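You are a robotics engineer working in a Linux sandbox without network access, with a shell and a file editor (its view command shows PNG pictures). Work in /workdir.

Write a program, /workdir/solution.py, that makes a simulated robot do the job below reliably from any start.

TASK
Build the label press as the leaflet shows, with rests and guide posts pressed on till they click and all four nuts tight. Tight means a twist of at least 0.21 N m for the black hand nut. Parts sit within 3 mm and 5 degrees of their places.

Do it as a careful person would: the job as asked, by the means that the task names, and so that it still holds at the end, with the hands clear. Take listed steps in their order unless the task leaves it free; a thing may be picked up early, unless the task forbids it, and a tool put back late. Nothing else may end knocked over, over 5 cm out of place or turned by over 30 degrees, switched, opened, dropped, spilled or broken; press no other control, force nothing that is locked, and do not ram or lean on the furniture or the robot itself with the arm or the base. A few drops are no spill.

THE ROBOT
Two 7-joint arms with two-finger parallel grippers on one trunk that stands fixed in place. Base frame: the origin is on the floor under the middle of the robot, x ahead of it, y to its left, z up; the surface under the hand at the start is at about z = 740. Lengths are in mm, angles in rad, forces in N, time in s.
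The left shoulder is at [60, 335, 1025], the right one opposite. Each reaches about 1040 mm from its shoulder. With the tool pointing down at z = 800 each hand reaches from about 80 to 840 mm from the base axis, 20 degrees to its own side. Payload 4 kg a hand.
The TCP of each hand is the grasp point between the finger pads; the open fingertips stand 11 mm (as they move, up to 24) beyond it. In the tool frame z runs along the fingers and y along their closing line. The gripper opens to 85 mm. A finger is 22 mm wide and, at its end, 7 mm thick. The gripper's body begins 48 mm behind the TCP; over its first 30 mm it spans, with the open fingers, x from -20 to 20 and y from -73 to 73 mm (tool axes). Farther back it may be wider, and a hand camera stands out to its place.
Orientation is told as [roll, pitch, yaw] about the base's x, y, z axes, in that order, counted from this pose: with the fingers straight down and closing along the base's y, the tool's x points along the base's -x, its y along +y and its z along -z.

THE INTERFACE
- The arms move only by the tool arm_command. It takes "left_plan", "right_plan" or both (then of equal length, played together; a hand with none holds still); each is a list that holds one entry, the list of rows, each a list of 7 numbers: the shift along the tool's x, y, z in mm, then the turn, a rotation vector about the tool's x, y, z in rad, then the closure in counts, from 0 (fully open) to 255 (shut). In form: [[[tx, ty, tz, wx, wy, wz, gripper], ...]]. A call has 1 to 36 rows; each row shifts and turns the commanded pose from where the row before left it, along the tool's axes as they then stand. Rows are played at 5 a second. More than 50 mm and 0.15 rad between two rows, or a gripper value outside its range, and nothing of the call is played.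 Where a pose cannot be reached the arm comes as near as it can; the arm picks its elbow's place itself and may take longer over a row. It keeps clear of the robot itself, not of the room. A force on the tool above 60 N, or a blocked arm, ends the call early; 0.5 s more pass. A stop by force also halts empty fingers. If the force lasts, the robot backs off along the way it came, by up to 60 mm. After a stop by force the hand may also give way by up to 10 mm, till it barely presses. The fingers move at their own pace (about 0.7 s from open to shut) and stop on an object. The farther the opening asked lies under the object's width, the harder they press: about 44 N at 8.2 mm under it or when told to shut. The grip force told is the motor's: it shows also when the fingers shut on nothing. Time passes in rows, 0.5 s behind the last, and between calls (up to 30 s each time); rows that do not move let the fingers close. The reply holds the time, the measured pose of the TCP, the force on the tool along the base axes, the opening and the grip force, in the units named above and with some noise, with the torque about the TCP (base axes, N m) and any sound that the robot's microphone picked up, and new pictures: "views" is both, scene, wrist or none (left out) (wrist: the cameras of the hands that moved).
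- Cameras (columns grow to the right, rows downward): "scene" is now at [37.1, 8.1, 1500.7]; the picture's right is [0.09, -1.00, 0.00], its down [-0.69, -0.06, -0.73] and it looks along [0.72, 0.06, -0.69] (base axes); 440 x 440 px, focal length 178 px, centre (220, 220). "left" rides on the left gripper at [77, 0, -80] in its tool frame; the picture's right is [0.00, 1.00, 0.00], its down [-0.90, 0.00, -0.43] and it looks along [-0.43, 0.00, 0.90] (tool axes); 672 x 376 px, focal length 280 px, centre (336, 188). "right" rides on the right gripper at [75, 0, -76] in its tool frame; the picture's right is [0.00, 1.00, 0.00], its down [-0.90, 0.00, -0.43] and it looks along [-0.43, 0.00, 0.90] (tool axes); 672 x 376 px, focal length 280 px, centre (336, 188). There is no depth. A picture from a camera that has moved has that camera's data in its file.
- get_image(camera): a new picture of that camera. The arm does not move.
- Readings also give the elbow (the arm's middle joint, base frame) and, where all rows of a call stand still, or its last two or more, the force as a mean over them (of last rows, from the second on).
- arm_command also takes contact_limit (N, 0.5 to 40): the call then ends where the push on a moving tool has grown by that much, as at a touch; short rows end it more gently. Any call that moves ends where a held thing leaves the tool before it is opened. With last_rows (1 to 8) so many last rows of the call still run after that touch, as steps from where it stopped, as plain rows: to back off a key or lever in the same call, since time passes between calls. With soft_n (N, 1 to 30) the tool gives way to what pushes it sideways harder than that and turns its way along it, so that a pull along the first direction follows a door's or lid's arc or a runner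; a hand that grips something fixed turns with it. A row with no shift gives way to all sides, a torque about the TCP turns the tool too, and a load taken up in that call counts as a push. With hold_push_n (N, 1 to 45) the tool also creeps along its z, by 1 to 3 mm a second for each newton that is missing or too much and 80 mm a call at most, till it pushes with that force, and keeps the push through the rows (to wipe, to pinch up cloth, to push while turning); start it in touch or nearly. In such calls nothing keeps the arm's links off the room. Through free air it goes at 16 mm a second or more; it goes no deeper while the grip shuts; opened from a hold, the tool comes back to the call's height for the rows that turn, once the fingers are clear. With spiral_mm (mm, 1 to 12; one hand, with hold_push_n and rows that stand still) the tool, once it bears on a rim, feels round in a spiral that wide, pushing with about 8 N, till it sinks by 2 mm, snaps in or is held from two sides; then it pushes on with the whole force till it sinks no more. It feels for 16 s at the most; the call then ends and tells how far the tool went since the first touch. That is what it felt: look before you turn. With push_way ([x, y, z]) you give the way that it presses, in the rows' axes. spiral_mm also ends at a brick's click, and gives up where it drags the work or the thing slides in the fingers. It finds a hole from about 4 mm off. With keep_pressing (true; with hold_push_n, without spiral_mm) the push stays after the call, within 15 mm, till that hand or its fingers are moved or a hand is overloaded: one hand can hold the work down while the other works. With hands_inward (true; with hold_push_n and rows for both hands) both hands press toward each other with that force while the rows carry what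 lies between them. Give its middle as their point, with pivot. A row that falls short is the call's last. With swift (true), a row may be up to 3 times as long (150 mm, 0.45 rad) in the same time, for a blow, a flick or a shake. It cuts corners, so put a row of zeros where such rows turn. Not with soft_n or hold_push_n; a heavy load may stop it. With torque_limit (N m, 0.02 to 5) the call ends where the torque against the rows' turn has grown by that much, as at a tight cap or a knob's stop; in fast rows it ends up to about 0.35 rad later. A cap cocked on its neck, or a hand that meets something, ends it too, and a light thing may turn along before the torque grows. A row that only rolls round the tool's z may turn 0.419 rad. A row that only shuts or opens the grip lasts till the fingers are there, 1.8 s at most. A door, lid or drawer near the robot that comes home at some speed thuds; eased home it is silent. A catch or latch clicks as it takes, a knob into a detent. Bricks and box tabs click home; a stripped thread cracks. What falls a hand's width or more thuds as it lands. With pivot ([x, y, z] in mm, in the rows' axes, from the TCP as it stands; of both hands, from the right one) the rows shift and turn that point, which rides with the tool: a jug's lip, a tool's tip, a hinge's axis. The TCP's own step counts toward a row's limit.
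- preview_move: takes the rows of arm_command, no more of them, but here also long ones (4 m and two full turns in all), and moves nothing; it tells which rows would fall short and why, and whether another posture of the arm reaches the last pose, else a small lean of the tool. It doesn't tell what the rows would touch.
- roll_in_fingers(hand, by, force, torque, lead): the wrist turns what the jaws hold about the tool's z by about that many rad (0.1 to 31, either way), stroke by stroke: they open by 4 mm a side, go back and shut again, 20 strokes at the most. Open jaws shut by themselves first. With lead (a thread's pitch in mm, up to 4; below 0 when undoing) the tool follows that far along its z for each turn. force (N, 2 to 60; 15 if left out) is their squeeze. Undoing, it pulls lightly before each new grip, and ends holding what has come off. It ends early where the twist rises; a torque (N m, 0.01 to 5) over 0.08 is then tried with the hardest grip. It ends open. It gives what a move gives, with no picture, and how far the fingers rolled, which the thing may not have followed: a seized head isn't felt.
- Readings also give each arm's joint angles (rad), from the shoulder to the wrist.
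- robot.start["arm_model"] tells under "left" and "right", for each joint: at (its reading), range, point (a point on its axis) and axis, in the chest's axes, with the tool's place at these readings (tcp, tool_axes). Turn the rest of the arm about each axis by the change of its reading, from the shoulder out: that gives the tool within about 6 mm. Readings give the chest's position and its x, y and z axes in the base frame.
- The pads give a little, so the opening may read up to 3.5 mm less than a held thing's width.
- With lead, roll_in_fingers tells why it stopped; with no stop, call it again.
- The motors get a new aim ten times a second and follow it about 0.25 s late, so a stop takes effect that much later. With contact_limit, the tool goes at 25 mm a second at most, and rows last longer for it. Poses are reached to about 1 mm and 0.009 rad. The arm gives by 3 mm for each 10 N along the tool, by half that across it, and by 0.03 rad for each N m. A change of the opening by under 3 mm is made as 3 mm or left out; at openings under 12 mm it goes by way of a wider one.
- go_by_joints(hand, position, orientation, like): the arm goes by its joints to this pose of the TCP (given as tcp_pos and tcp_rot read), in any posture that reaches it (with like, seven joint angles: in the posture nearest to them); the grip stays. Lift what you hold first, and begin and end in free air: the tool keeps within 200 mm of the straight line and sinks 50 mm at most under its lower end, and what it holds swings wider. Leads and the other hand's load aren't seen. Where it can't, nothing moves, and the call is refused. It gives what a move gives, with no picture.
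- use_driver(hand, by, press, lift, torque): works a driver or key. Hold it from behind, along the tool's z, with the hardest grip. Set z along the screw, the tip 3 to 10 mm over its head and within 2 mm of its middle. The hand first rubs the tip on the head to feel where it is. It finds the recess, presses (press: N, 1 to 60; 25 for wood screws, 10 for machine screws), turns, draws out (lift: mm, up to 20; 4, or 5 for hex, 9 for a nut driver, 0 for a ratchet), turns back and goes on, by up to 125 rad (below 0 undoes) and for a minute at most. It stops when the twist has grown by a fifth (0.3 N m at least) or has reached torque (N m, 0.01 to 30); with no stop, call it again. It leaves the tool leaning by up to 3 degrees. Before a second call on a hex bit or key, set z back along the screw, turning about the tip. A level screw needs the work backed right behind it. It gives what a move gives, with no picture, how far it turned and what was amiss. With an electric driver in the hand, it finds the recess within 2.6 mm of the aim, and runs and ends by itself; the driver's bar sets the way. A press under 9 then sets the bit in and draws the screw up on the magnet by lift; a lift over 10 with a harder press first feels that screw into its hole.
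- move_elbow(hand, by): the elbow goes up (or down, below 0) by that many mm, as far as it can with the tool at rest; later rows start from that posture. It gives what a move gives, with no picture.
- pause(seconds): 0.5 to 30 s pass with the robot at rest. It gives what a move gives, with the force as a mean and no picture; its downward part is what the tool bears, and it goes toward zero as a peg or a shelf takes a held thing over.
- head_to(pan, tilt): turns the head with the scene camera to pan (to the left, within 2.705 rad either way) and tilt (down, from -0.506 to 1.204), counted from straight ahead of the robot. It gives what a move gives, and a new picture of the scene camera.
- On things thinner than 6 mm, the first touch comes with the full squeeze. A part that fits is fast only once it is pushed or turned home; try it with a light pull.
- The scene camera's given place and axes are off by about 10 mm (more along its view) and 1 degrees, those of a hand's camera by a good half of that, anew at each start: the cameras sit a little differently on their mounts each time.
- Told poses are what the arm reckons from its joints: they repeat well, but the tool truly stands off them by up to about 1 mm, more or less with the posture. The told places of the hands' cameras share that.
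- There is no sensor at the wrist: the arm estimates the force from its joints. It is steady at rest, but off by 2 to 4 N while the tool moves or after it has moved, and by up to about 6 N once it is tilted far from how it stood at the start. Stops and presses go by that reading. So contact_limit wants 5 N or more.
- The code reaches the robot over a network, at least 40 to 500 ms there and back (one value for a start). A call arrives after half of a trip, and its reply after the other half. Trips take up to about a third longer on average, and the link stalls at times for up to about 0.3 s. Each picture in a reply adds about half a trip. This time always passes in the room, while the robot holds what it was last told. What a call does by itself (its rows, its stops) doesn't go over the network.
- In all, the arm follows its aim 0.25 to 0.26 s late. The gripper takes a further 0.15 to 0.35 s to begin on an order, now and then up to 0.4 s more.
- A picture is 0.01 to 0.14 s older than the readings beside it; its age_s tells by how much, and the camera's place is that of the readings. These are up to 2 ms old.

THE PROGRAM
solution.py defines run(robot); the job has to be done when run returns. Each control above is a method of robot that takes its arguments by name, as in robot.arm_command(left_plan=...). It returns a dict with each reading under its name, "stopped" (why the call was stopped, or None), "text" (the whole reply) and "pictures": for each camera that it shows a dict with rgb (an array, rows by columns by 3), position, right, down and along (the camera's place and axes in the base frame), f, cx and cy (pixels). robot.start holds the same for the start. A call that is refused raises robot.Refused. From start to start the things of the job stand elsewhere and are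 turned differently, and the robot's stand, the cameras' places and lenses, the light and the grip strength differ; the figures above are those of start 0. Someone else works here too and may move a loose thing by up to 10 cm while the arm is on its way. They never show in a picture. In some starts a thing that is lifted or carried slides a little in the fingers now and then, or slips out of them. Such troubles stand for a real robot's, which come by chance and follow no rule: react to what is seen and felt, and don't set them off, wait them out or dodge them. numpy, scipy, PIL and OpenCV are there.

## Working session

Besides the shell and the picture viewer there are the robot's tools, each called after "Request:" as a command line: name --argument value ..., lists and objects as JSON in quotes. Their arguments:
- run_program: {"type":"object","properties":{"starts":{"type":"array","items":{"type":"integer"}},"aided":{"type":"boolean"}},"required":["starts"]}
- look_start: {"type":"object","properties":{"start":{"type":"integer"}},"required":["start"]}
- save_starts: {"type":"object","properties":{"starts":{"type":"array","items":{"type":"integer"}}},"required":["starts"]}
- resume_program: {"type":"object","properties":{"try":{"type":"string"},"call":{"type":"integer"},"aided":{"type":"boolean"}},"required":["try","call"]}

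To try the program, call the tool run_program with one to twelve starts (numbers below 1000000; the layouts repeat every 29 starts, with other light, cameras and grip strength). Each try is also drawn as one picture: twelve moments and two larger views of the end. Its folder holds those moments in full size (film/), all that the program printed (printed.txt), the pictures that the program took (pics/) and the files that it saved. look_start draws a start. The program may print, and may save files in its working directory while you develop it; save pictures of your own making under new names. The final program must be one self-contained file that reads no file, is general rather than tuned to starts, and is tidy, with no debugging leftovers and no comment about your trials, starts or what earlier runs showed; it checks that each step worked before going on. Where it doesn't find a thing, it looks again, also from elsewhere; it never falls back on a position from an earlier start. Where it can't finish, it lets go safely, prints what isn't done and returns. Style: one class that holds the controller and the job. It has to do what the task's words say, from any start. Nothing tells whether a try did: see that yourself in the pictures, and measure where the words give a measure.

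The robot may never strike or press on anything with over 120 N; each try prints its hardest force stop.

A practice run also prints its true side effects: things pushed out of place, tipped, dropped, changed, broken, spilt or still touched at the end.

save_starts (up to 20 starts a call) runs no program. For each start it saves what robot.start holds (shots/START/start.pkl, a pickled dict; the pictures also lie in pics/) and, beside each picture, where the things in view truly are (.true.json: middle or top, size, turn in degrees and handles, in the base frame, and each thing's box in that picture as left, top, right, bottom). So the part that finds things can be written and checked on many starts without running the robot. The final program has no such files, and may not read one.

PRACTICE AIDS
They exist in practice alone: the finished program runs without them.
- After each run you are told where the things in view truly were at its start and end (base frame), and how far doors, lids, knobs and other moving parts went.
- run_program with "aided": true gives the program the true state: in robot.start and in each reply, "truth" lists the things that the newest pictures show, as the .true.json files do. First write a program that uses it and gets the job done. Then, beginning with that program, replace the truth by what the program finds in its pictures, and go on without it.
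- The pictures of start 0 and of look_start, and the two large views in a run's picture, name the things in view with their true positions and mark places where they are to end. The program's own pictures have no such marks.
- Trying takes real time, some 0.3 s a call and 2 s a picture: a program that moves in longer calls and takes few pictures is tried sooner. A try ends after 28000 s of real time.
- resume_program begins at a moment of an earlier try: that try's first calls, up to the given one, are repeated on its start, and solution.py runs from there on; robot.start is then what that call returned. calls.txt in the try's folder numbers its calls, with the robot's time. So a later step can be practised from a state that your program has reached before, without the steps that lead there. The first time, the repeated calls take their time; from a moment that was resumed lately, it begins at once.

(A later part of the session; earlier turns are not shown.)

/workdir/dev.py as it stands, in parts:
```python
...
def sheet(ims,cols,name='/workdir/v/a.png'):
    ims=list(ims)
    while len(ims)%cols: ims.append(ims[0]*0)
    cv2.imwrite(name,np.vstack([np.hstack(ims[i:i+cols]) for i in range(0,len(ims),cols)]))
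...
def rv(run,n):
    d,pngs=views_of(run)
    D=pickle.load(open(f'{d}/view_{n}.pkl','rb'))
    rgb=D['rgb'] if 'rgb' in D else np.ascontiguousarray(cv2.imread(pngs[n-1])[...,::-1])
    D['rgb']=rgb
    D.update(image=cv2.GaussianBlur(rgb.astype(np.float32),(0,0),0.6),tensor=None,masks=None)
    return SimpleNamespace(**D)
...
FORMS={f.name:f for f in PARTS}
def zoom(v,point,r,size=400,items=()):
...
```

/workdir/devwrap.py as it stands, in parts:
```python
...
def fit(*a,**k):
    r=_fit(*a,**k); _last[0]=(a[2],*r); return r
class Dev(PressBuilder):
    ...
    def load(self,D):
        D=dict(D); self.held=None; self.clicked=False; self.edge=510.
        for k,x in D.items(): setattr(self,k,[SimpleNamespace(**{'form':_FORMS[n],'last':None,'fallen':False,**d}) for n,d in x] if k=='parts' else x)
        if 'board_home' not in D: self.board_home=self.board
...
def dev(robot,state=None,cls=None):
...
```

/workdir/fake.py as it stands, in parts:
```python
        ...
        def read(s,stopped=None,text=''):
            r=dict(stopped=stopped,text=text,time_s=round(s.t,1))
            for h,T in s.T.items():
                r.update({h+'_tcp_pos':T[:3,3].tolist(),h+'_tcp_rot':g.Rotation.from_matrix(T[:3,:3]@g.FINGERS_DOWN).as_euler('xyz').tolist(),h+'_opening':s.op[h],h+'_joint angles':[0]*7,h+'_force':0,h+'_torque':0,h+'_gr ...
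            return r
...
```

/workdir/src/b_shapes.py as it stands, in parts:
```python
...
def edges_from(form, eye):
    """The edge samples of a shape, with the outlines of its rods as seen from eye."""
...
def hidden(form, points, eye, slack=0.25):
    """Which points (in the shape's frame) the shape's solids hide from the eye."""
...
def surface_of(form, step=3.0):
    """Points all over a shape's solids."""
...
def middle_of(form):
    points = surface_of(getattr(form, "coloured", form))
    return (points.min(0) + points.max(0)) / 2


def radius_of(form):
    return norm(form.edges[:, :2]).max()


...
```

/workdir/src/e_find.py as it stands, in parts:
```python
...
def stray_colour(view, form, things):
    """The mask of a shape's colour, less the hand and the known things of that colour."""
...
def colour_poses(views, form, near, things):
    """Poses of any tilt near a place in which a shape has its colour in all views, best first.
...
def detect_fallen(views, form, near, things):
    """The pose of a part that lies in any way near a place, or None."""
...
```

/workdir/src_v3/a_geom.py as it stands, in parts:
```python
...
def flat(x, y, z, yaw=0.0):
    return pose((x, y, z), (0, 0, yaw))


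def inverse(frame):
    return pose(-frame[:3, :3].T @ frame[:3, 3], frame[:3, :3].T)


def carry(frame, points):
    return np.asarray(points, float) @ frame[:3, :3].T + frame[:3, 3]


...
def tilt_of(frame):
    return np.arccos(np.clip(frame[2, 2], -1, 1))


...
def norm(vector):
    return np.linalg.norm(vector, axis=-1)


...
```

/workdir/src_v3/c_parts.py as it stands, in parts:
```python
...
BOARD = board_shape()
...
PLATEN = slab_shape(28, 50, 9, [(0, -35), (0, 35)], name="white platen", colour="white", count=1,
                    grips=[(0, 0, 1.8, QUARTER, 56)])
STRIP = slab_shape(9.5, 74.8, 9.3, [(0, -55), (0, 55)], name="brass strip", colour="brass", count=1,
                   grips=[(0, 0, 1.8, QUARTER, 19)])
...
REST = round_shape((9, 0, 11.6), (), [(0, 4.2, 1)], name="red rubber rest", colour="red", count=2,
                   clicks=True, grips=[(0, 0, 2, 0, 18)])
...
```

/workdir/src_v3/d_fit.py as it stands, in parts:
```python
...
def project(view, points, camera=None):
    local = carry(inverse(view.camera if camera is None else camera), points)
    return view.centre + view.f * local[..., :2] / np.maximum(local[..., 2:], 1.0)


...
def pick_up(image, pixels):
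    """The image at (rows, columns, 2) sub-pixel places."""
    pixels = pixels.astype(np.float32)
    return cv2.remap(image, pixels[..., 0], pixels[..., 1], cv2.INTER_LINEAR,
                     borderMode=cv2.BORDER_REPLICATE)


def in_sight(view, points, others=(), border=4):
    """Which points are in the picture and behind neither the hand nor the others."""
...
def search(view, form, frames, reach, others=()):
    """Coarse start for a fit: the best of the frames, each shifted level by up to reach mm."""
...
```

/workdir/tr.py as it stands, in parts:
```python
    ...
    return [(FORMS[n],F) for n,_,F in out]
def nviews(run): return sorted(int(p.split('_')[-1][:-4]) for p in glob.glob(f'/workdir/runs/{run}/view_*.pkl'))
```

```bash
cd /workdir && cat > ev.py <<'E'
# recovery events of a run with the truth beside each close look
import sys,re,pickle,numpy as np
run=sys.argv[1]; N=int(sys.argv[2]) if len(sys.argv)>2 else 30; n=0
skip=int(sys.argv[3]) if len(sys.argv)>3 else 0
def tr(view,name,near):
    for k in (1,0,2,3,-1):
        try: T=pickle.load(open(f'/workdir/runs/{run}/view_{view+k}.pkl','rb'))['truth']
        except Exception: continue
        T=[t for t in (T or []) if t['name']==name and np.hypot(*(np.array(t['centre'][:2])-near))<90]
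        if T: return [(t['centre'],t['yaw'],t['tilt']) for t in T]
for l in open(f'/workdir/runs/{run}/log.txt'):
    l=l.rstrip()
    if l.startswith(('INJECT','closely','stand_up','put_down','TROUBLE','picked False')):
        if l.startswith('TROUBLE') and 'slipped' in l: continue
        if l.startswith('closely'):
            m=re.match(r'closely (.*) \[\s*(\S+)\s+(\S+).*views (\d+) -> (.*) cpu',l)
            l=f'closely {m[1].split()[-1]} v{m[4]} at {float(m[2]):.0f},{float(m[3]):.0f} -> {m[5]}  TRUE {tr(int(m[4]),m[1],np.array([float(m[2]),float(m[3])]))}'
        n+=1
        if n>skip: print(l[:190])
        if n>=N+skip: break
E
for s in 100 102 103 104 105 ; do echo "## $s"; python3 ev.py 019_start$s 11; done
```

```text
## 100
INJECT white platen row 10 of 23
closely platen v20 at 642,146 -> <643.3 142.2 756.5 | -19.2 -0.3 2.8>  TRUE [([643.0, 144.0, 761.0], -88.0, 19)]
stand_up white platen <643.3 142.2 756.5 | -19.2 -0.3 2.8>
TROUBLE step 1 RuntimeError('a white platen lies where it cannot be gripped')
stand_up white platen <643.3 142.2 756.5 | -19.2 -0.3 2.8>
TROUBLE step 1 RuntimeError('a white platen lies where it cannot be gripped')
stand_up white platen <643.3 142.2 756.5 | -19.2 -0.3 2.8>
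TROUBLE step 1 RuntimeError('a white platen lies where it cannot be gripped')
stand_up white platen <643.3 142.2 756.5 | -19.2 -0.3 2.8>
TROUBLE step 1 RuntimeError('a white platen lies where it cannot be gripped')
stand_up white platen <643.3 142.2 756.5 | -19.2 -0.3 2.8>
## 102
INJECT red rubber rest row 4 of 27
closely rest v26 at 674,300 -> <679.2 298.9 748.4 | -52.8 55.9 120.3>  TRUE [([674.0, 300.0, 746.0], 168.0, 180)]
stand_up red rubber rest <679.2 298.9 748.4 | -52.8 55.9 120.3>
put_down red rubber rest <585.0 325.0 748.4 | -52.8 55.9 122.2> left w 17.96 tool <579.6 324.9 771.0 | -179.6 0.3 0.0>
closely rest v32 at 579,324 -> None  TRUE [([579.0, 325.0, 746.0], 169.0, 180)]
closely rest v37 at 578,324 -> None  TRUE [([579.0, 325.0, 746.0], 169.0, 180)]
closely rest v42 at 578,318 -> None  TRUE [([579.0, 325.0, 746.0], 169.0, 180)]
closely rest v49 at 570,316 -> <585.0 324.6 748.6 | 56.7 -58.2 -59.6>  TRUE [([579.0, 325.0, 746.0], 169.0, 180)]
stand_up red rubber rest <585.0 324.6 748.6 | 56.7 -58.2 -59.6>
put_down red rubber rest <585.0 325.0 748.6 | 56.7 -58.2 -60.8> left w 17.98 tool <579.8 325.1 770.6 | -179.8 0.0 -0.0>
closely rest v55 at 579,324 -> <572.0 321.4 749.0 | -90.0 54.4 -73.5>  TRUE [([580.0, 325.0, 746.0], 165.0, 180)]
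## 103
INJECT red rubber rest row 12 of 20
closely rest v28 at 630,86 -> None  TRUE [([631.0, 81.0, 772.0], -71.0, 0)]
closely rest v33 at 633,76 -> None  TRUE [([631.0, 81.0, 772.0], -71.0, 0)]
closely rest v38 at 632,111 -> None  TRUE [([631.0, 81.0, 772.0], -71.0, 0)]
closely rest v42 at 630,99 -> <622.6 79.3 772.4 | -90.0 -74.6 -84.4>  TRUE [([631.0, 81.0, 772.0], -71.0, 0)]
stand_up red rubber rest <622.6 79.3 772.4 | -90.0 -74.6 -84.4>
put_down red rubber rest <585.0 325.0 749.0 | -90.0 -74.6 -90.0> left w 17.86 tool <591.3 324.1 769.6 | 180.0 -0.1 -0.1>
closely rest v48 at 592,324 -> <598.6 323.2 748.3 | 20.7 68.0 -160.6>  TRUE [([593.0, 324.0, 746.0], -72.0, 0)]
stand_up red rubber rest <598.6 323.2 748.3 | 20.7 68.0 -160.6>
put_down red rubber rest <585.0 325.0 748.3 | 20.7 68.0 -157.8> left w 18.00 tool <579.1 324.5 770.1 | -179.7 0.0 -0.0>
closely rest v54 at 579,326 -> <584.8 324.6 748.5 | -52.5 57.3 116.1>  TRUE [([580.0, 326.0, 746.0], -73.0, 0)]
## 104
INJECT white platen row 9 of 22
closely platen v20 at 657,150 -> <655.9 146.4 755.5 | 18.0 0.1 -178.7>  TRUE [([655.0, 148.0, 760.0], -89.0, 18)]
stand_up white platen <655.9 146.4 755.5 | 18.0 0.1 -178.7>
put_down white platen <585.0 475.0 755.5 | 18.0 0.1 -170.0> left w 56.06 tool <584.9 475.5 776.4 | -179.9 0.1 -80.1>
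closely platen v26 at 586,474 -> <586.2 474.9 740.0 | 0.0 0.0 9.7>  TRUE [([585.0, 475.0, 745.0], -80.0, 0)]
picked False
closely platen v32 at 638,434 -> <636.9 435.2 740.0 | 0.0 0.0 -173.8>  TRUE [([636.0, 436.0, 745.0], -84.0, 0)]
INJECT red rubber rest row 20 of 24
closely rest v42 at 644,30 -> <640.7 38.1 769.8 | 6.1 -28.0 98.0>  TRUE [([641.0, 36.0, 775.0], -157.0, 29)]
stand_up red rubber rest <640.7 38.1 769.8 | 6.1 -28.0 98.0>
put_down red rubber rest <585.0 325.0 744.3 | 6.1 -28.0 167.1> left w 17.97 tool <588.1 324.3 769.7 | 179.9 0.1 -0.3>
## 105
picked False
closely platen v23 at 611,163 -> <610.7 165.4 740.0 | 0.0 0.0 -167.2>  TRUE [([610.0, 165.0, 745.0], -77.0, 0)]
INJECT white platen row 12 of 21
closely platen v30 at 720,46 -> <716.1 51.0 770.2 | 0.1 -7.6 -178.8>  TRUE [([716.0, 50.0, 775.0], -89.0, 8)]
stand_up white platen <716.1 51.0 770.2 | 0.1 -7.6 -178.8>
put_down white platen <585.0 475.0 743.8 | 0.1 -7.6 -170.0> left w 56.72 tool <584.0 484.1 765.5 | -179.8 -35.1 -80.3>
closely platen v36 at 586,476 -> <586.6 475.8 740.0 | 0.0 0.0 -170.1>  TRUE [([586.0, 475.0, 745.0], -80.0, 0)]
INJECT red rubber rest row 20 of 27
closely rest v53 at 678,-18 -> None  TRUE [([678.0, -22.0, 772.0], -150.0, 0), ([688.0, 68.0, 772.0], -112.0, 0)]
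closely rest v58 at 687,-8 -> None  TRUE [([678.0, -22.0, 772.0], -150.0, 0), ([688.0, 68.0, 772.0], -112.0, 0)]
closely rest v62 at 681,-18 -> None  TRUE [([678.0, -22.0, 772.0], -150.0, 0), ([688.0, 68.0, 772.0], -112.0, 0)]
```

```bash
cd /workdir && cat > /tmp/a.py <<'E'
exec(open('/workdir/dev.py').read())
ims=[]
for run,n,p in (('019_start102',26,(674,300,746)),('019_start103',48,(593,324,746)),('019_start104',42,(641,36,775))):
    for k in range(4):
        v=rv(run,n+k); ims.append(zoom(v,p,28,300,[(REST,flat(p[0],p[1],p[2]-5.8))] if k!=1 else []))
sheet(ims,4)
E
python3 /tmp/a.py
```

```text
(no output)
```

View /workdir/v/a.png

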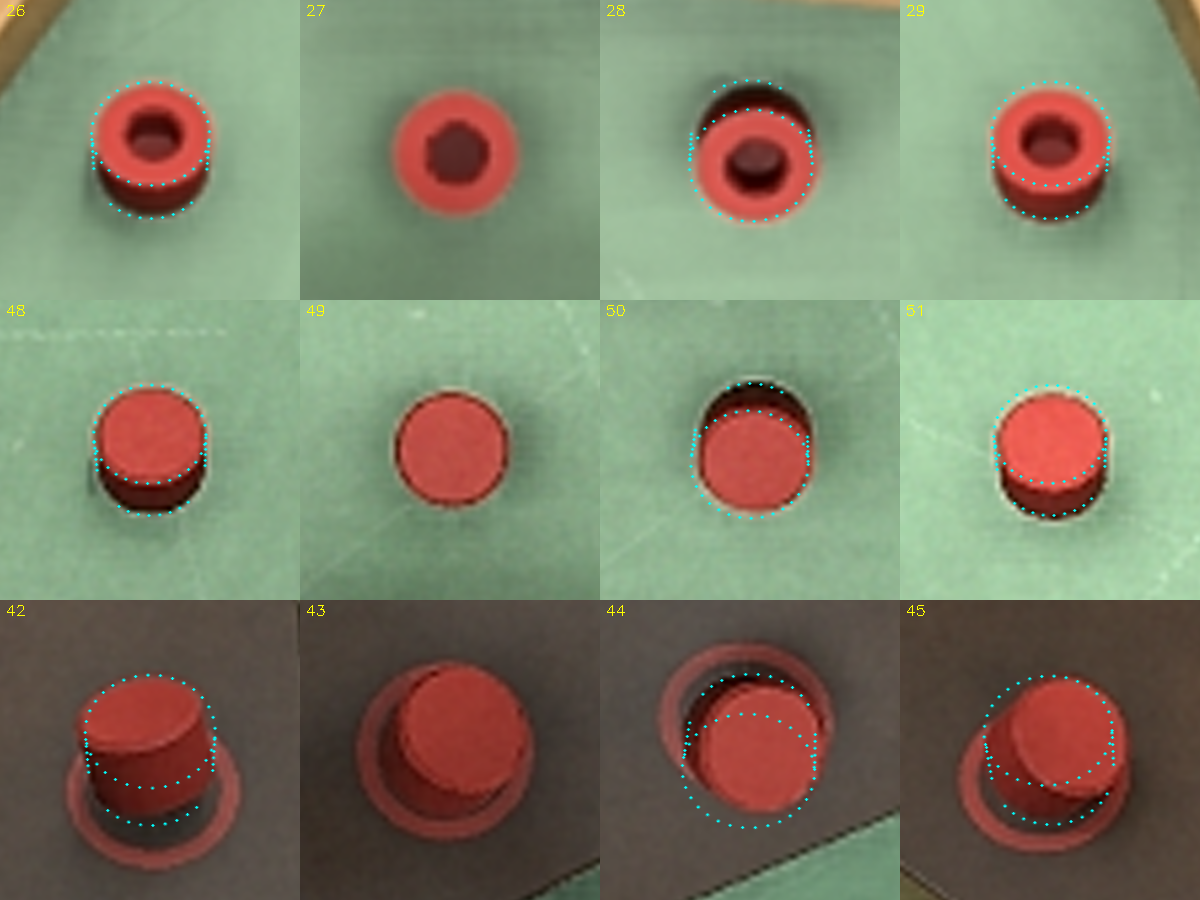

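```bash
cd /workdir && for s in 101 ; do echo "## $s"; python3 ev.py 019_start$s 26; done; for s in 106 107 108 109; do echo "## $s"; python3 ev.py 019_start$s 9 | cut -c1-150; done; echo '## 102';  python3 ev.py 019_start102 4 11 | cut -c1-150; echo '## 104';  python3 ev.py 019_start104 10 11 | cut -c1-150
```

```text
## 101
INJECT red rubber rest row 7 of 22
closely rest v23 at 640,232 -> <645.9 229.9 748.4 | 21.2 68.5 -174.4>  TRUE [([640.0, 230.0, 746.0], -79.0, 0)]
stand_up red rubber rest <645.9 229.9 748.4 | 21.2 68.5 -174.4>
put_down red rubber rest <585.0 325.0 748.4 | 21.2 68.5 -157.4> left w 18.00 tool <579.8 325.4 769.8 | 180.0 0.1 0.2>
closely rest v29 at 579,327 -> <584.6 326.2 748.4 | 29.7 -67.1 -39.2>  TRUE [([578.0, 325.0, 746.0], -62.0, 0)]
stand_up red rubber rest <584.6 326.2 748.4 | 29.7 -67.1 -39.2>
put_down red rubber rest <585.0 325.0 748.4 | 29.7 -67.1 -31.7> left w 17.96 tool <579.2 325.4 769.8 | 180.0 -0.2 0.0>
closely rest v35 at 579,326 -> <585.1 327.0 748.4 | 49.8 59.3 -117.2>  TRUE [([579.0, 325.0, 746.0], -52.0, 0)]
stand_up red rubber rest <585.1 327.0 748.4 | 49.8 59.3 -117.2>
put_down red rubber rest <585.0 325.0 748.4 | 49.8 59.3 -126.0> left w 18.00 tool <579.3 324.8 771.1 | -179.9 0.0 -0.2>
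closely rest v41 at 579,326 -> None  TRUE [([578.0, 324.0, 746.0], -61.0, 0)]
closely rest v46 at 578,326 -> <584.2 324.9 748.4 | 22.8 67.9 -163.2>  TRUE [([578.0, 324.0, 746.0], -61.0, 0)]
stand_up red rubber rest <584.2 324.9 748.4 | 22.8 67.9 -163.2>
put_down red rubber rest <585.0 325.0 748.4 | 22.8 67.9 -155.5> left w 18.00 tool <579.1 325.0 769.9 | 180.0 -0.1 0.1>
closely rest v52 at 580,326 -> <585.3 326.2 748.4 | -40.0 63.3 148.3>  TRUE [([579.0, 324.0, 746.0], -49.0, 0)]
stand_up red rubber rest <585.3 326.2 748.4 | -40.0 63.3 148.3>
put_down red rubber rest <585.0 325.0 748.4 | -40.0 63.3 136.8> left w 17.88 tool <579.2 324.9 770.8 | -179.9 0.1 -0.3>
closely rest v58 at 579,326 -> None  TRUE [([578.0, 325.0, 746.0], -61.0, 0)]
closely rest v63 at 579,326 -> <584.4 325.3 748.4 | -44.3 61.1 123.3>  TRUE [([578.0, 325.0, 746.0], -61.0, 0)]
stand_up red rubber rest <584.4 325.3 748.4 | -44.3 61.1 123.3>
put_down red rubber rest <585.0 325.0 748.4 | -44.3 61.1 131.9> left w 17.97 tool <579.2 325.1 771.3 | 179.9 -0.3 0.3>
closely rest v69 at 580,326 -> None  TRUE [([579.0, 325.0, 746.0], -51.0, 0)]
closely rest v74 at 579,326 -> <585.3 326.0 748.4 | -24.3 67.7 155.7>  TRUE [([579.0, 325.0, 746.0], -51.0, 0)]
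stand_up red rubber rest <585.3 326.0 748.4 | -24.3 67.7 155.7>
put_down red rubber rest <585.0 325.0 748.4 | -24.3 67.7 154.0> left w 17.99 tool <579.7 324.9 770.4 | -179.8 0.2 -0.1>
closely rest v80 at 580,326 -> None  TRUE [([580.0, 324.0, 746.0], -52.0, 0)]
## 106
INJECT white platen row 2 of 21
closely platen v20 at 590,211 -> <589.6 211.2 740.0 | 0.0 0.0 -166.1>  TRUE [([589.0, 211.0, 745.0], -76.0, 0)]
picked False
closely platen v26 at 565,165 -> <565.8 167.2 740.0 | 0.0 0.0 -166.1>  TRUE [([565.0, 167.0, 745.0], -76.0, 0)]
INJECT red rubber rest row 16 of 21
closely rest v36 at 692,96 -> <690.8 87.1 770.4 | -22.4 -24.0 -46.7>  TRUE [([690.0, 91.0, 775.0], -132.0, 21)]
stand_up red rubber rest <690.8 87.1 770.4 | -22.4 -24.0 -46.7>
put_down red rubber rest <585.0 325.0 744.8 | -22.4 -24.0 45.3> left w 18.00 tool <581.8 324.6 770.3 | 179.9 0.0 -0.0>
closely rest v42 at 584,324 -> <589.5 322.3 748.3 | -32.5 62.7 125.0>  TRUE [([584.0, 324.0, 746.0], -40.0, 0)]
## 107
INJECT white platen row 14 of 22
closely platen v20 at 729,58 -> <729.6 60.6 769.8 | 0.3 -8.0 5.5>  TRUE [([729.0, 60.0, 775.0], -85.0, 8)]
stand_up white platen <729.6 60.6 769.8 | 0.3 -8.0 5.5>
put_down white platen <610.0 475.0 744.2 | 0.3 -8.0 90.0> left w 56.79 tool <601.2 475.2 764.5 | 179.9 -34.7 0.2>
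closely platen v26 at 609,474 -> <609.4 474.7 740.0 | 0.0 0.0 -89.9>  TRUE [([610.0, 475.0, 745.0], 0.0, 0)]
INJECT red rubber rest row 6 of 27
closely rest v39 at 642,310 -> None  TRUE [([643.0, 310.0, 746.0], -126.0, 0)]
closely rest v44 at 644,309 -> <647.8 309.6 748.4 | -55.1 51.9 111.8>  TRUE [([643.0, 310.0, 746.0], -126.0, 0)]
stand_up red rubber rest <647.8 309.6 748.4 | -55.1 51.9 111.8>
## 108
INJECT red rubber rest row 11 of 22
closely rest v23 at 626,152 -> <622.5 151.7 743.3 | -4.0 21.3 -21.3>  TRUE [([625.0, 151.0, 746.0], -94.0, 0)]
stand_up red rubber rest <622.5 151.7 743.3 | -4.0 21.3 -21.3>
put_down red rubber rest <585.0 325.0 743.3 | -4.0 21.3 -10.8> left w 17.99 tool <587.4 324.7 768.7 | 179.9 -0.2 -0.0>
closely rest v29 at 588,324 -> <583.4 328.2 748.4 | -44.3 60.5 -85.4>  TRUE [([587.0, 325.0, 746.0], -83.0, 0)]
stand_up red rubber rest <583.4 328.2 748.4 | -44.3 60.5 -85.4>
put_down red rubber rest <585.0 325.0 748.4 | -44.3 60.5 -48.3> left w 17.98 tool <590.1 325.5 771.4 | -179.9 0.1 0.0>
closely rest v35 at 591,326 -> <596.2 325.8 748.4 | 49.7 60.0 -129.7>  TRUE [([590.0, 326.0, 746.0], -46.0, 0)]
stand_up red rubber rest <596.2 325.8 748.4 | 49.7 60.0 -129.7>
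## 109
INJECT white platen row 17 of 21
closely platen v20 at 729,12 -> <735.9 21.2 771.7 | -0.0 12.9 175.3>  TRUE [([734.0, 22.0, 777.0], -95.0, 13)]
stand_up white platen <735.9 21.2 771.7 | -0.0 12.9 175.3>
put_down white platen <635.0 500.0 746.3 | -0.0 12.9 -90.0> left w 56.60 tool <623.3 499.6 763.1 | 179.8 -50.3 0.3>
closely platen v26 at 636,499 -> <635.7 499.5 740.0 | 0.0 0.0 89.8>  TRUE [([635.0, 500.0, 745.0], 0.0, 0)]
INJECT red rubber rest row 9 of 20
closely rest v36 at 692,212 -> None  TRUE [([689.0, 211.0, 749.0], -60.0, 90)]
closely rest v41 at 693,213 -> None  TRUE [([689.0, 211.0, 749.0], -60.0, 90)]
closely rest v46 at 686,213 -> None  TRUE [([689.0, 211.0, 749.0], -60.0, 90)]
## 102
stand_up red rubber rest <572.0 321.4 749.0 | -90.0 54.4 -73.5>
put_down red rubber rest <585.0 325.0 740.0 | -0.0 0.0 -35.6> left w 17.92 tool <564.6 324.5 762.6 | 179.0 -64.8 0.7>
closely rest v61 at 582,334 -> None  TRUE [([582.0, 334.0, 749.0], -77.0, 90)]
closely rest v66 at 580,333 -> None  TRUE [([582.0, 334.0, 749.0], -77.0, 90)]
## 104
closely rest v48 at 584,324 -> None  TRUE [([583.0, 325.0, 746.0], -83.0, 0)]
closely rest v53 at 584,324 -> <589.2 324.2 748.4 | 40.9 -61.4 -48.3>  TRUE [([583.0, 325.0, 746.0], -83.0, 0)]
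stand_up red rubber rest <589.2 324.2 748.4 | 40.9 -61.4 -48.3>
put_down red rubber rest <585.0 325.0 748.4 | 40.9 -61.4 -44.6> left w 17.93 tool <579.7 325.7 770.8 | -179.9 0.4 -0.1>
closely rest v59 at 580,326 -> <585.3 324.9 748.3 | 5.5 -66.7 -5.7>  TRUE [([579.0, 325.0, 746.0], -78.0, 0)]
stand_up red rubber rest <585.3 324.9 748.3 | 5.5 -66.7 -5.7>
put_down red rubber rest <585.0 325.0 748.3 | 5.5 -66.7 -5.9> left w 17.91 tool <579.7 325.9 771.3 | -179.6 0.1 0.1>
closely rest v65 at 580,326 -> <585.9 326.2 748.3 | 44.3 58.7 -126.2>  TRUE [([579.0, 326.0, 746.0], -74.0, 0)]
stand_up red rubber rest <585.9 326.2 748.3 | 44.3 58.7 -126.2>
put_down red rubber rest <585.0 325.0 748.3 | 44.3 58.7 -131.2> left w 17.99 tool <580.1 324.8 770.0 | 179.8 -0.1 0.2>
```

```bash
cd /workdir && nproc && cat > m21.py <<'E'
# colours of top and side faces of the known parts, normalised like colour_masks
exec(open('/workdir/dev.py').read())
import collections,random
acc=collections.defaultdict(list)
for run in ['018_start1','018_start3','018_start7','018_start9']+[f'019_start{s}' for s in range(100,110)]:
    N=len(glob.glob(f'/workdir/runs/{run}/view_*.pkl'))
    for n in range(14,min(N,50),2):
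        v=rv(run,n)
        if v.board is None or v.held: continue
        r,g,b=np.moveaxis(v.image+1,2,0)
        table=(r<0.92*g)&(r>0.62*g)&(b<0.95*g)&(b>0.62*g)&(g>60)
        level=np.median(v.image[table],0) if table.mean()>0.01 else (120,152,117)
        im=(np.dstack([0.79*r/level[0],g/level[1],0.77*b/level[2]])).astype(np.float32)
        things=[(BOARD,v.board)]+[(FORMS[k],F) for k,F in v.world if tilt_of(F)<0.01]+[(FORMS[k],v.board@P) for k,P in v.fitted]
        for form,F in things:
            f=getattr(form,'coloured',form); P=surface_of(f); eye=carry(inverse(F),v.camera[:3,3])
            if norm(eye)>330: continue
            P=P[~hidden(form,P,eye)]; W=carry(F,P); ok=in_sight(v,W,[t for t in things if t[0] is not form]); P,W=P[ok],W[ok]
            if len(P)<5: continue
            px=project(v,W); E=project(v,carry(F,edges_from(form,eye)[:,:3]))
            from scipy.spatial import cKDTree
            far=cKDTree(E).query(px)[0]>3.0
            c=pick_up(im,px[None])[0]
            for nm,m in (('top',abs(P[:,2]-form.face)<0.1),('side',(P[:,2]<form.face-0.5))):
                if (m&far).sum()>2: acc[form.name,nm].append(np.median(c[m&far],0))
for k in sorted(acc):
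    a=np.array(acc[k]); q=lambda x: np.percentile(x,[3,25,50,75,97]).round(2)
    print(f'{k[0]:20s}{k[1]:5s}{len(a):4d} g',q(a[:,1]),'r/g',q(a[:,0]/a[:,1]),'b/g',q(a[:,2]/a[:,1]))
E
python3 m21.py
```

```text
2
black hand nut      side   28 g [0.2  0.22 0.23 0.24 0.3 ] r/g [0.72 0.75 0.76 0.8  0.87] b/g [0.69 0.71 0.73 0.75 0.8 ]
black hand nut      top    30 g [0.16 0.42 0.52 0.57 0.68] r/g [0.97 1.   1.03 1.05 1.22] b/g [0.1  0.91 0.95 0.95 0.97]
blue bearing block  side   48 g [0.22 0.26 0.31 0.37 1.59] r/g [0.55 0.58 0.62 0.66 0.99] b/g [0.96 1.39 1.47 1.56 1.69]
blue bearing block  top    59 g [0.45 0.57 0.62 0.66 0.72] r/g [0.64 0.68 0.71 0.73 0.81] b/g [1.27 1.46 1.52 1.58 1.65]
brass strip         side   33 g [0.4  0.42 0.43 0.46 0.49] r/g [0.95 0.97 0.99 1.01 1.14] b/g [0.15 0.19 0.22 0.26 0.37]
brass strip         top    76 g [0.78 0.91 1.14 1.37 1.57] r/g [0.95 1.06 1.23 1.28 1.32] b/g [0.32 0.33 0.36 0.48 0.77]
hinge bar           side    8 g [0.74 0.75 0.76 0.83 0.98] r/g [0.77 0.79 0.8  0.81 0.94] b/g [0.77 0.79 0.8  0.81 0.89]
hinge bar           top     8 g [0.89 0.98 1.04 1.16 1.43] r/g [1.   1.   1.01 1.02 1.04] b/g [0.91 0.92 0.94 0.96 0.98]
press board         side   53 g [0.33 0.47 0.54 0.69 0.87] r/g [0.84 0.96 1.04 1.09 1.16] b/g [0.59 0.65 0.7  0.76 0.81]
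press board         top   101 g [0.4  0.45 0.49 0.52 0.57] r/g [1.15 1.19 1.23 1.28 1.33] b/g [0.75 0.8  0.83 0.86 0.88]
printing screen     side   71 g [0.41 0.5  0.57 0.6  0.75] r/g [0.99 1.05 1.08 1.11 1.17] b/g [0.58 0.6  0.61 0.63 0.68]
printing screen     top    71 g [0.83 0.87 0.89 0.92 0.96] r/g [1.2  1.25 1.27 1.29 1.34] b/g [0.6  0.61 0.63 0.65 0.68]
red rubber rest     side   11 g [0.09 0.14 0.15 0.18 0.23] r/g [2.89 3.35 3.5  3.73 4.48] b/g [0.69 0.76 0.77 0.79 0.81]
red rubber rest     top    64 g [0.25 0.39 0.41 0.44 0.48] r/g [2.46 2.64 2.75 2.85 3.09] b/g [0.82 0.84 0.85 0.86 0.89]
white guide post    side   51 g [0.47 0.6  0.65 0.7  0.99] r/g [0.86 0.89 0.91 0.95 1.08] b/g [0.73 0.75 0.77 0.81 0.89]
white guide post    top    66 g [0.98 1.21 1.26 1.33 1.46] r/g [0.97 1.   1.01 1.02 1.04] b/g [0.88 0.89 0.9  0.91 0.93]
white platen        side   25 g [0.36 0.46 0.62 0.73 0.98] r/g [1.03 1.04 1.06 1.08 1.12] b/g [0.81 0.84 0.86 0.89 0.89]
white platen        top    68 g [1.25 1.39 1.44 1.5  1.65] r/g [0.93 0.99 1.   1.03 1.04] b/g [0.91 0.92 0.92 0.94 0.97]
yellow bearing top  side   21 g [0.35 0.42 0.44 0.53 0.62] r/g [0.82 0.93 1.05 1.12 1.17] b/g [0.25 0.27 0.32 0.66 0.72]
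yellow bearing top  top    49 g [1.11 1.19 1.21 1.24 1.28] r/g [1.1  1.14 1.2  1.22 1.24] b/g [0.3  0.4  0.43 0.45 0.49]
```

```bash
cd /workdir && python3 ev.py 019_start101 400 | grep -v rest | cut -c1-170 | head -24; cat > m22.py <<'E'
# the fallen-part detector on all close looks with truth
import sys,re,time
exec(open('/workdir/dev.py').read())
def events(pattern):
    out=[]
    for f in sorted(glob.glob(f'/workdir/runs/{pattern}/log.txt')):
        run=f.split('/')[-2]; seen=[]
        for l in open(f):
            m=re.match(r'closely (.*) \[\s*(\S+)\s+(\S+)\s+(\S+?)\s*\] views (\d+) -> (.*) cpu',l)
            if not m: continue
            name,p,n=m[1],np.array([float(m[2]),float(m[3]),float(m[4])]),int(m[5])
            D=pickle.load(open(f'/workdir/runs/{run}/view_{n+1}.pkl','rb'))
            known=[F[:3,3]+F[:3,:3]@middle_of(FORMS[k]) for k,F in D['world']+[(k,D['board']@P) for k,P in D['fitted']] if k==name]
            T=[t for t in D['truth'] or [] if t['name']==name and norm(np.array(t['centre'][:2])-p[:2])<70 and all(norm(k-t['centre'])>20 for k in known)]
            t=T[0] if T else None
            key=(name,t and t['tilt']//20,*(np.array(t['centre'] if t else p)//25).astype(int))
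            if key in seen or (not t and sum(k[0]==name and k[1] is None for k in seen)>=3): continue
            seen.append(key); out.append((run,n,name,p,t))
    return out
def things_of(v): return [(BOARD,v.board)]+[(FORMS[k],F) for k,F in v.world]+[(FORMS[k],v.board@P) for k,P in v.fitted]
def one(e):
    run,n,name,p,t=e; views=[rv(run,n+k) for k in range(4)]; form=FORMS[name]; t0=time.process_time()
    F=detect_fallen(views,form,p,things_of(views[0])); dt=time.process_time()-t0
    s=f'{run} v{n} {name.split()[-1]:6s} true {t and (t["centre"],t["tilt"])} '
    if F is None: return (t is None),s+f'None {dt:.0f}s',F
    sh=fit(views,form,F,[1e-3]*6,things_of(views[0]),(1.5,))[1]
    mid=carry(F,(surface_of(form).min(0)+surface_of(form).max(0))/2); tl=np.degrees(tilt_of(F))
    ok=t is not None and norm(mid-t['centre'])<4 and (abs(tl-t['tilt'])<8 or (form is PLATEN or form is STRIP) and abs(180-tl-t['tilt'])<8)
    return ok,s+f'got {mid.round()} tilt {tl:.0f} share {sh:.2f} {dt:.0f}s',F
if __name__=='__main__':
    from multiprocessing import Pool
    cv2.setNumThreads(1)
    E=[e for e in events(sys.argv[1]) if len(sys.argv)<3 or re.search(sys.argv[2],f'{e[0]} v{e[1]} {e[2]}')]
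    with Pool(2) as P: R=P.map(one,E,1)
    for ok,s,F in R:
        if not ok or len(sys.argv)>3: print('ok ' if ok else 'BAD',s)
    print(sum(r[0] for r in R),'of',len(R),'min share',sorted(float(r[1].split('share ')[1][:4]) for r in R if r[0] and 'share' in r[1])[:8])
E
export OMP_NUM_THREADS=1; time python3 m22.py '019_*' | tail -40
```

```text
put_down brass strip <560.0 250.0 740.0 | 0.0 0.0 0.0> right w 19 tool <560.2 246.2 769.9 | -179.8 -24.7 89.9>
INJECT blue bearing block row 14 of 25
closely block v115 at 718,-4 -> None  TRUE [([713.0, 0.0, 776.0], -91.0, 0)]
closely block v119 at 706,-4 -> <712.5 8.8 775.1 | -78.2 -0.1 178.4>  TRUE [([713.0, 0.0, 776.0], -91.0, 0)]
stand_up blue bearing block <712.5 8.8 775.1 | -78.2 -0.1 178.4>
put_down blue bearing block <635.0 375.0 750.9 | -78.2 -0.1 100.0> left w 24.12 tool <624.9 376.9 771.9 | 180.0 -11.9 -80.4>
closely block v125 at 627,374 -> <627.0 373.4 740.0 | 0.0 0.0 99.4>  TRUE [([626.0, 372.0, 750.0], -171.0, 0)]
INJECT hinge bar row 2 of 26
closely bar v138 at 847,-305 -> <846.6 -307.8 741.1 | 0.4 1.2 5.5>  TRUE [([847.0, -308.0, 759.0], -84.0, 0)]
picked False
INJECT yellow bearing top row 24 of 32
closely top v151 at 776,84 -> <769.9 77.4 751.7 | -92.6 -0.1 -15.9>  TRUE [([771.0, 83.0, 751.0], 161.0, 90)]
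stand_up yellow bearing top <769.9 77.4 751.7 | -92.6 -0.1 -15.9>
put_down yellow bearing top <610.0 375.0 751.7 | -92.6 -0.1 0.0> left w 15.00 tool <600.9 381.2 770.3 | 179.6 -25.1 0.1>
closely top v157 at 610,381 -> <610.8 374.7 751.0 | 90.0 0.0 -179.9>  TRUE [([610.0, 381.0, 751.0], -90.0, 90)]
stand_up yellow bearing top <610.8 374.7 751.0 | 90.0 0.0 -179.9>
put_down yellow bearing top <585.0 400.0 740.0 | 0.0 0.0 10.0> left w 66.00 tool <582.9 411.5 759.8 | -179.9 -64.9 -79.9>
closely top v163 at 585,402 -> None  TRUE [([585.0, 400.0, 747.0], 100.0, 0)]
closely top v167 at 597,405 -> None  TRUE [([585.0, 400.0, 747.0], 100.0, 0)]
closely top v172 at 585,404 -> None  TRUE [([585.0, 400.0, 747.0], 100.0, 0)]
closely top v176 at 597,406 -> None  TRUE [([585.0, 400.0, 747.0], 100.0, 0)]
closely top v181 at 585,398 -> <588.6 390.8 751.0 | -90.0 0.0 10.2>  TRUE [([585.0, 400.0, 747.0], 100.0, 0)]
stand_up yellow bearing top <588.6 390.8 751.0 | -90.0 0.0 10.2>
put_down yellow bearing top <585.0 400.0 740.0 | -0.0 0.0 10.0> left w 66.00 tool <586.8 392.5 762.9 | -179.8 24.9 -80.1>
BAD 019_start101 v23 rest   true ([640.0, 230.0, 746.0], 0) got [641. 232. 750.] tilt 70 share 0.27 3s
BAD 019_start101 v29 rest   true ([578.0, 325.0, 746.0], 0) got [579. 327. 750.] tilt 70 share 0.27 3s
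BAD 019_start101 v41 rest   true ([578.0, 324.0, 746.0], 0) None 3s
BAD 019_start101 v115 block  true ([713.0, 0.0, 776.0], 0) None 3s
BAD 019_start101 v163 top    true ([585.0, 400.0, 747.0], 0) None 4s
BAD 019_start101 v198 top    true ([586.0, 399.0, 747.0], 0) None 4s
BAD 019_start101 v363 top    true ([628.0, 348.0, 747.0], 0) None 4s
BAD 019_start101 v379 top    true ([636.0, 374.0, 747.0], 0) None 3s
BAD 019_start102 v26 rest   true ([674.0, 300.0, 746.0], 180) got [674. 299. 750.] tilt 70 share 0.26 3s
BAD 019_start102 v32 rest   true ([579.0, 325.0, 746.0], 180) None 3s
BAD 019_start102 v61 rest   true ([582.0, 334.0, 749.0], 90) None 3s
BAD 019_start102 v86 rest   true None got [703. -67. 766.] tilt 29 share 0.63 3s
BAD 019_start103 v28 rest   true ([631.0, 81.0, 772.0], 0) None 3s
BAD 019_start103 v48 rest   true ([593.0, 324.0, 746.0], 0) got [593. 323. 750.] tilt 69 share 0.29 3s
BAD 019_start103 v54 rest   true ([580.0, 326.0, 746.0], 0) got [579. 325. 750.] tilt 71 share 0.33 3s
BAD 019_start103 v302 rest   true ([680.0, 290.0, 746.0], 180) got [679. 290. 750.] tilt 101 share 0.35 3s
BAD 019_start104 v48 rest   true ([583.0, 325.0, 746.0], 0) None 3s
BAD 019_start104 v89 rest   true ([584.0, 319.0, 746.0], 0) got [584. 318. 749.] tilt 28 share 0.43 3s
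BAD 019_start105 v53 rest   true ([678.0, -22.0, 772.0], 0) None 3s
BAD 019_start106 v36 rest   true ([690.0, 91.0, 775.0], 21) got [691.  90. 775.] tilt 32 share 0.80 3s
BAD 019_start106 v42 rest   true ([584.0, 324.0, 746.0], 0) got [584. 324. 751.] tilt 67 share 0.30 3s
BAD 019_start106 v54 rest   true ([585.0, 331.0, 746.0], 0) got [585. 331. 751.] tilt 68 share 0.34 3s
BAD 019_start107 v39 rest   true ([643.0, 310.0, 746.0], 0) None 3s
BAD 019_start107 v50 rest   true ([580.0, 325.0, 746.0], 0) got [580. 325. 750.] tilt 69 share 0.28 3s
BAD 019_start107 v125 rest   true ([585.0, 319.0, 746.0], 0) got [585. 320. 750.] tilt 70 share 0.27 3s
BAD 019_start108 v23 rest   true ([625.0, 151.0, 746.0], 0) got [625. 151. 749.] tilt 22 share 0.48 3s
BAD 019_start108 v29 rest   true ([587.0, 325.0, 746.0], 0) got [588. 325. 750.] tilt 69 share 0.24 3s
BAD 019_start108 v94 rest   true ([578.0, 324.0, 746.0], 0) got [579. 324. 750.] tilt 69 share 0.27 3s
BAD 019_start108 v157 rest   true ([570.0, 333.0, 749.0], 90) None 3s
BAD 019_start109 v36 rest   true ([689.0, 211.0, 749.0], 90) None 3s
BAD 019_start109 v69 rest   true None got [682.  91. 756.] tilt 74 share 0.00 3s
33 of 64 min share [0.39, 0.41, 0.46, 0.48, 0.5, 0.54, 0.54, 0.57]
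real	1m44.755s
user	3m17.304s
sys	0m6.035s
```

```bash
cd /workdir && cat > m23.py <<'E'
import sys
exec(open('/workdir/m22.py').read().split("if __name__")[0])
ims=[]
for a in sys.argv[1:]:
    run,n=a.split(':'); n=int(n); run=run if '_' in run else '019_start'+run
    e=[e for e in events(run) if e[1]==n][0]; _,_,name,p,t=e; form=FORMS[name]
    views=[rv(run,n+k) for k in range(4)]; th=things_of(views[0])
    R=colour_poses(views,form,p,th); F=detect_fallen(views,form,p,th)
    c=t['centre'] if t else p; r=max(25,1.7*radius_of(form))
    for v in views: ims.append(zoom(v,c,r,220,[(form,F)] if F is not None else []))
    for k in (0,2):
        v=SimpleNamespace(**vars(views[k])); v.rgb=np.dstack([(stray_colour(v,form,th)*160).astype(np.uint8)]*3)
        ims.append(zoom(v,c,r,220,[(form,R[0])] if R else []))
sheet(ims,6)
E
python3 m23.py 101:163 101:115 102:61 109:36 105:53
```

```text
(no output)
```

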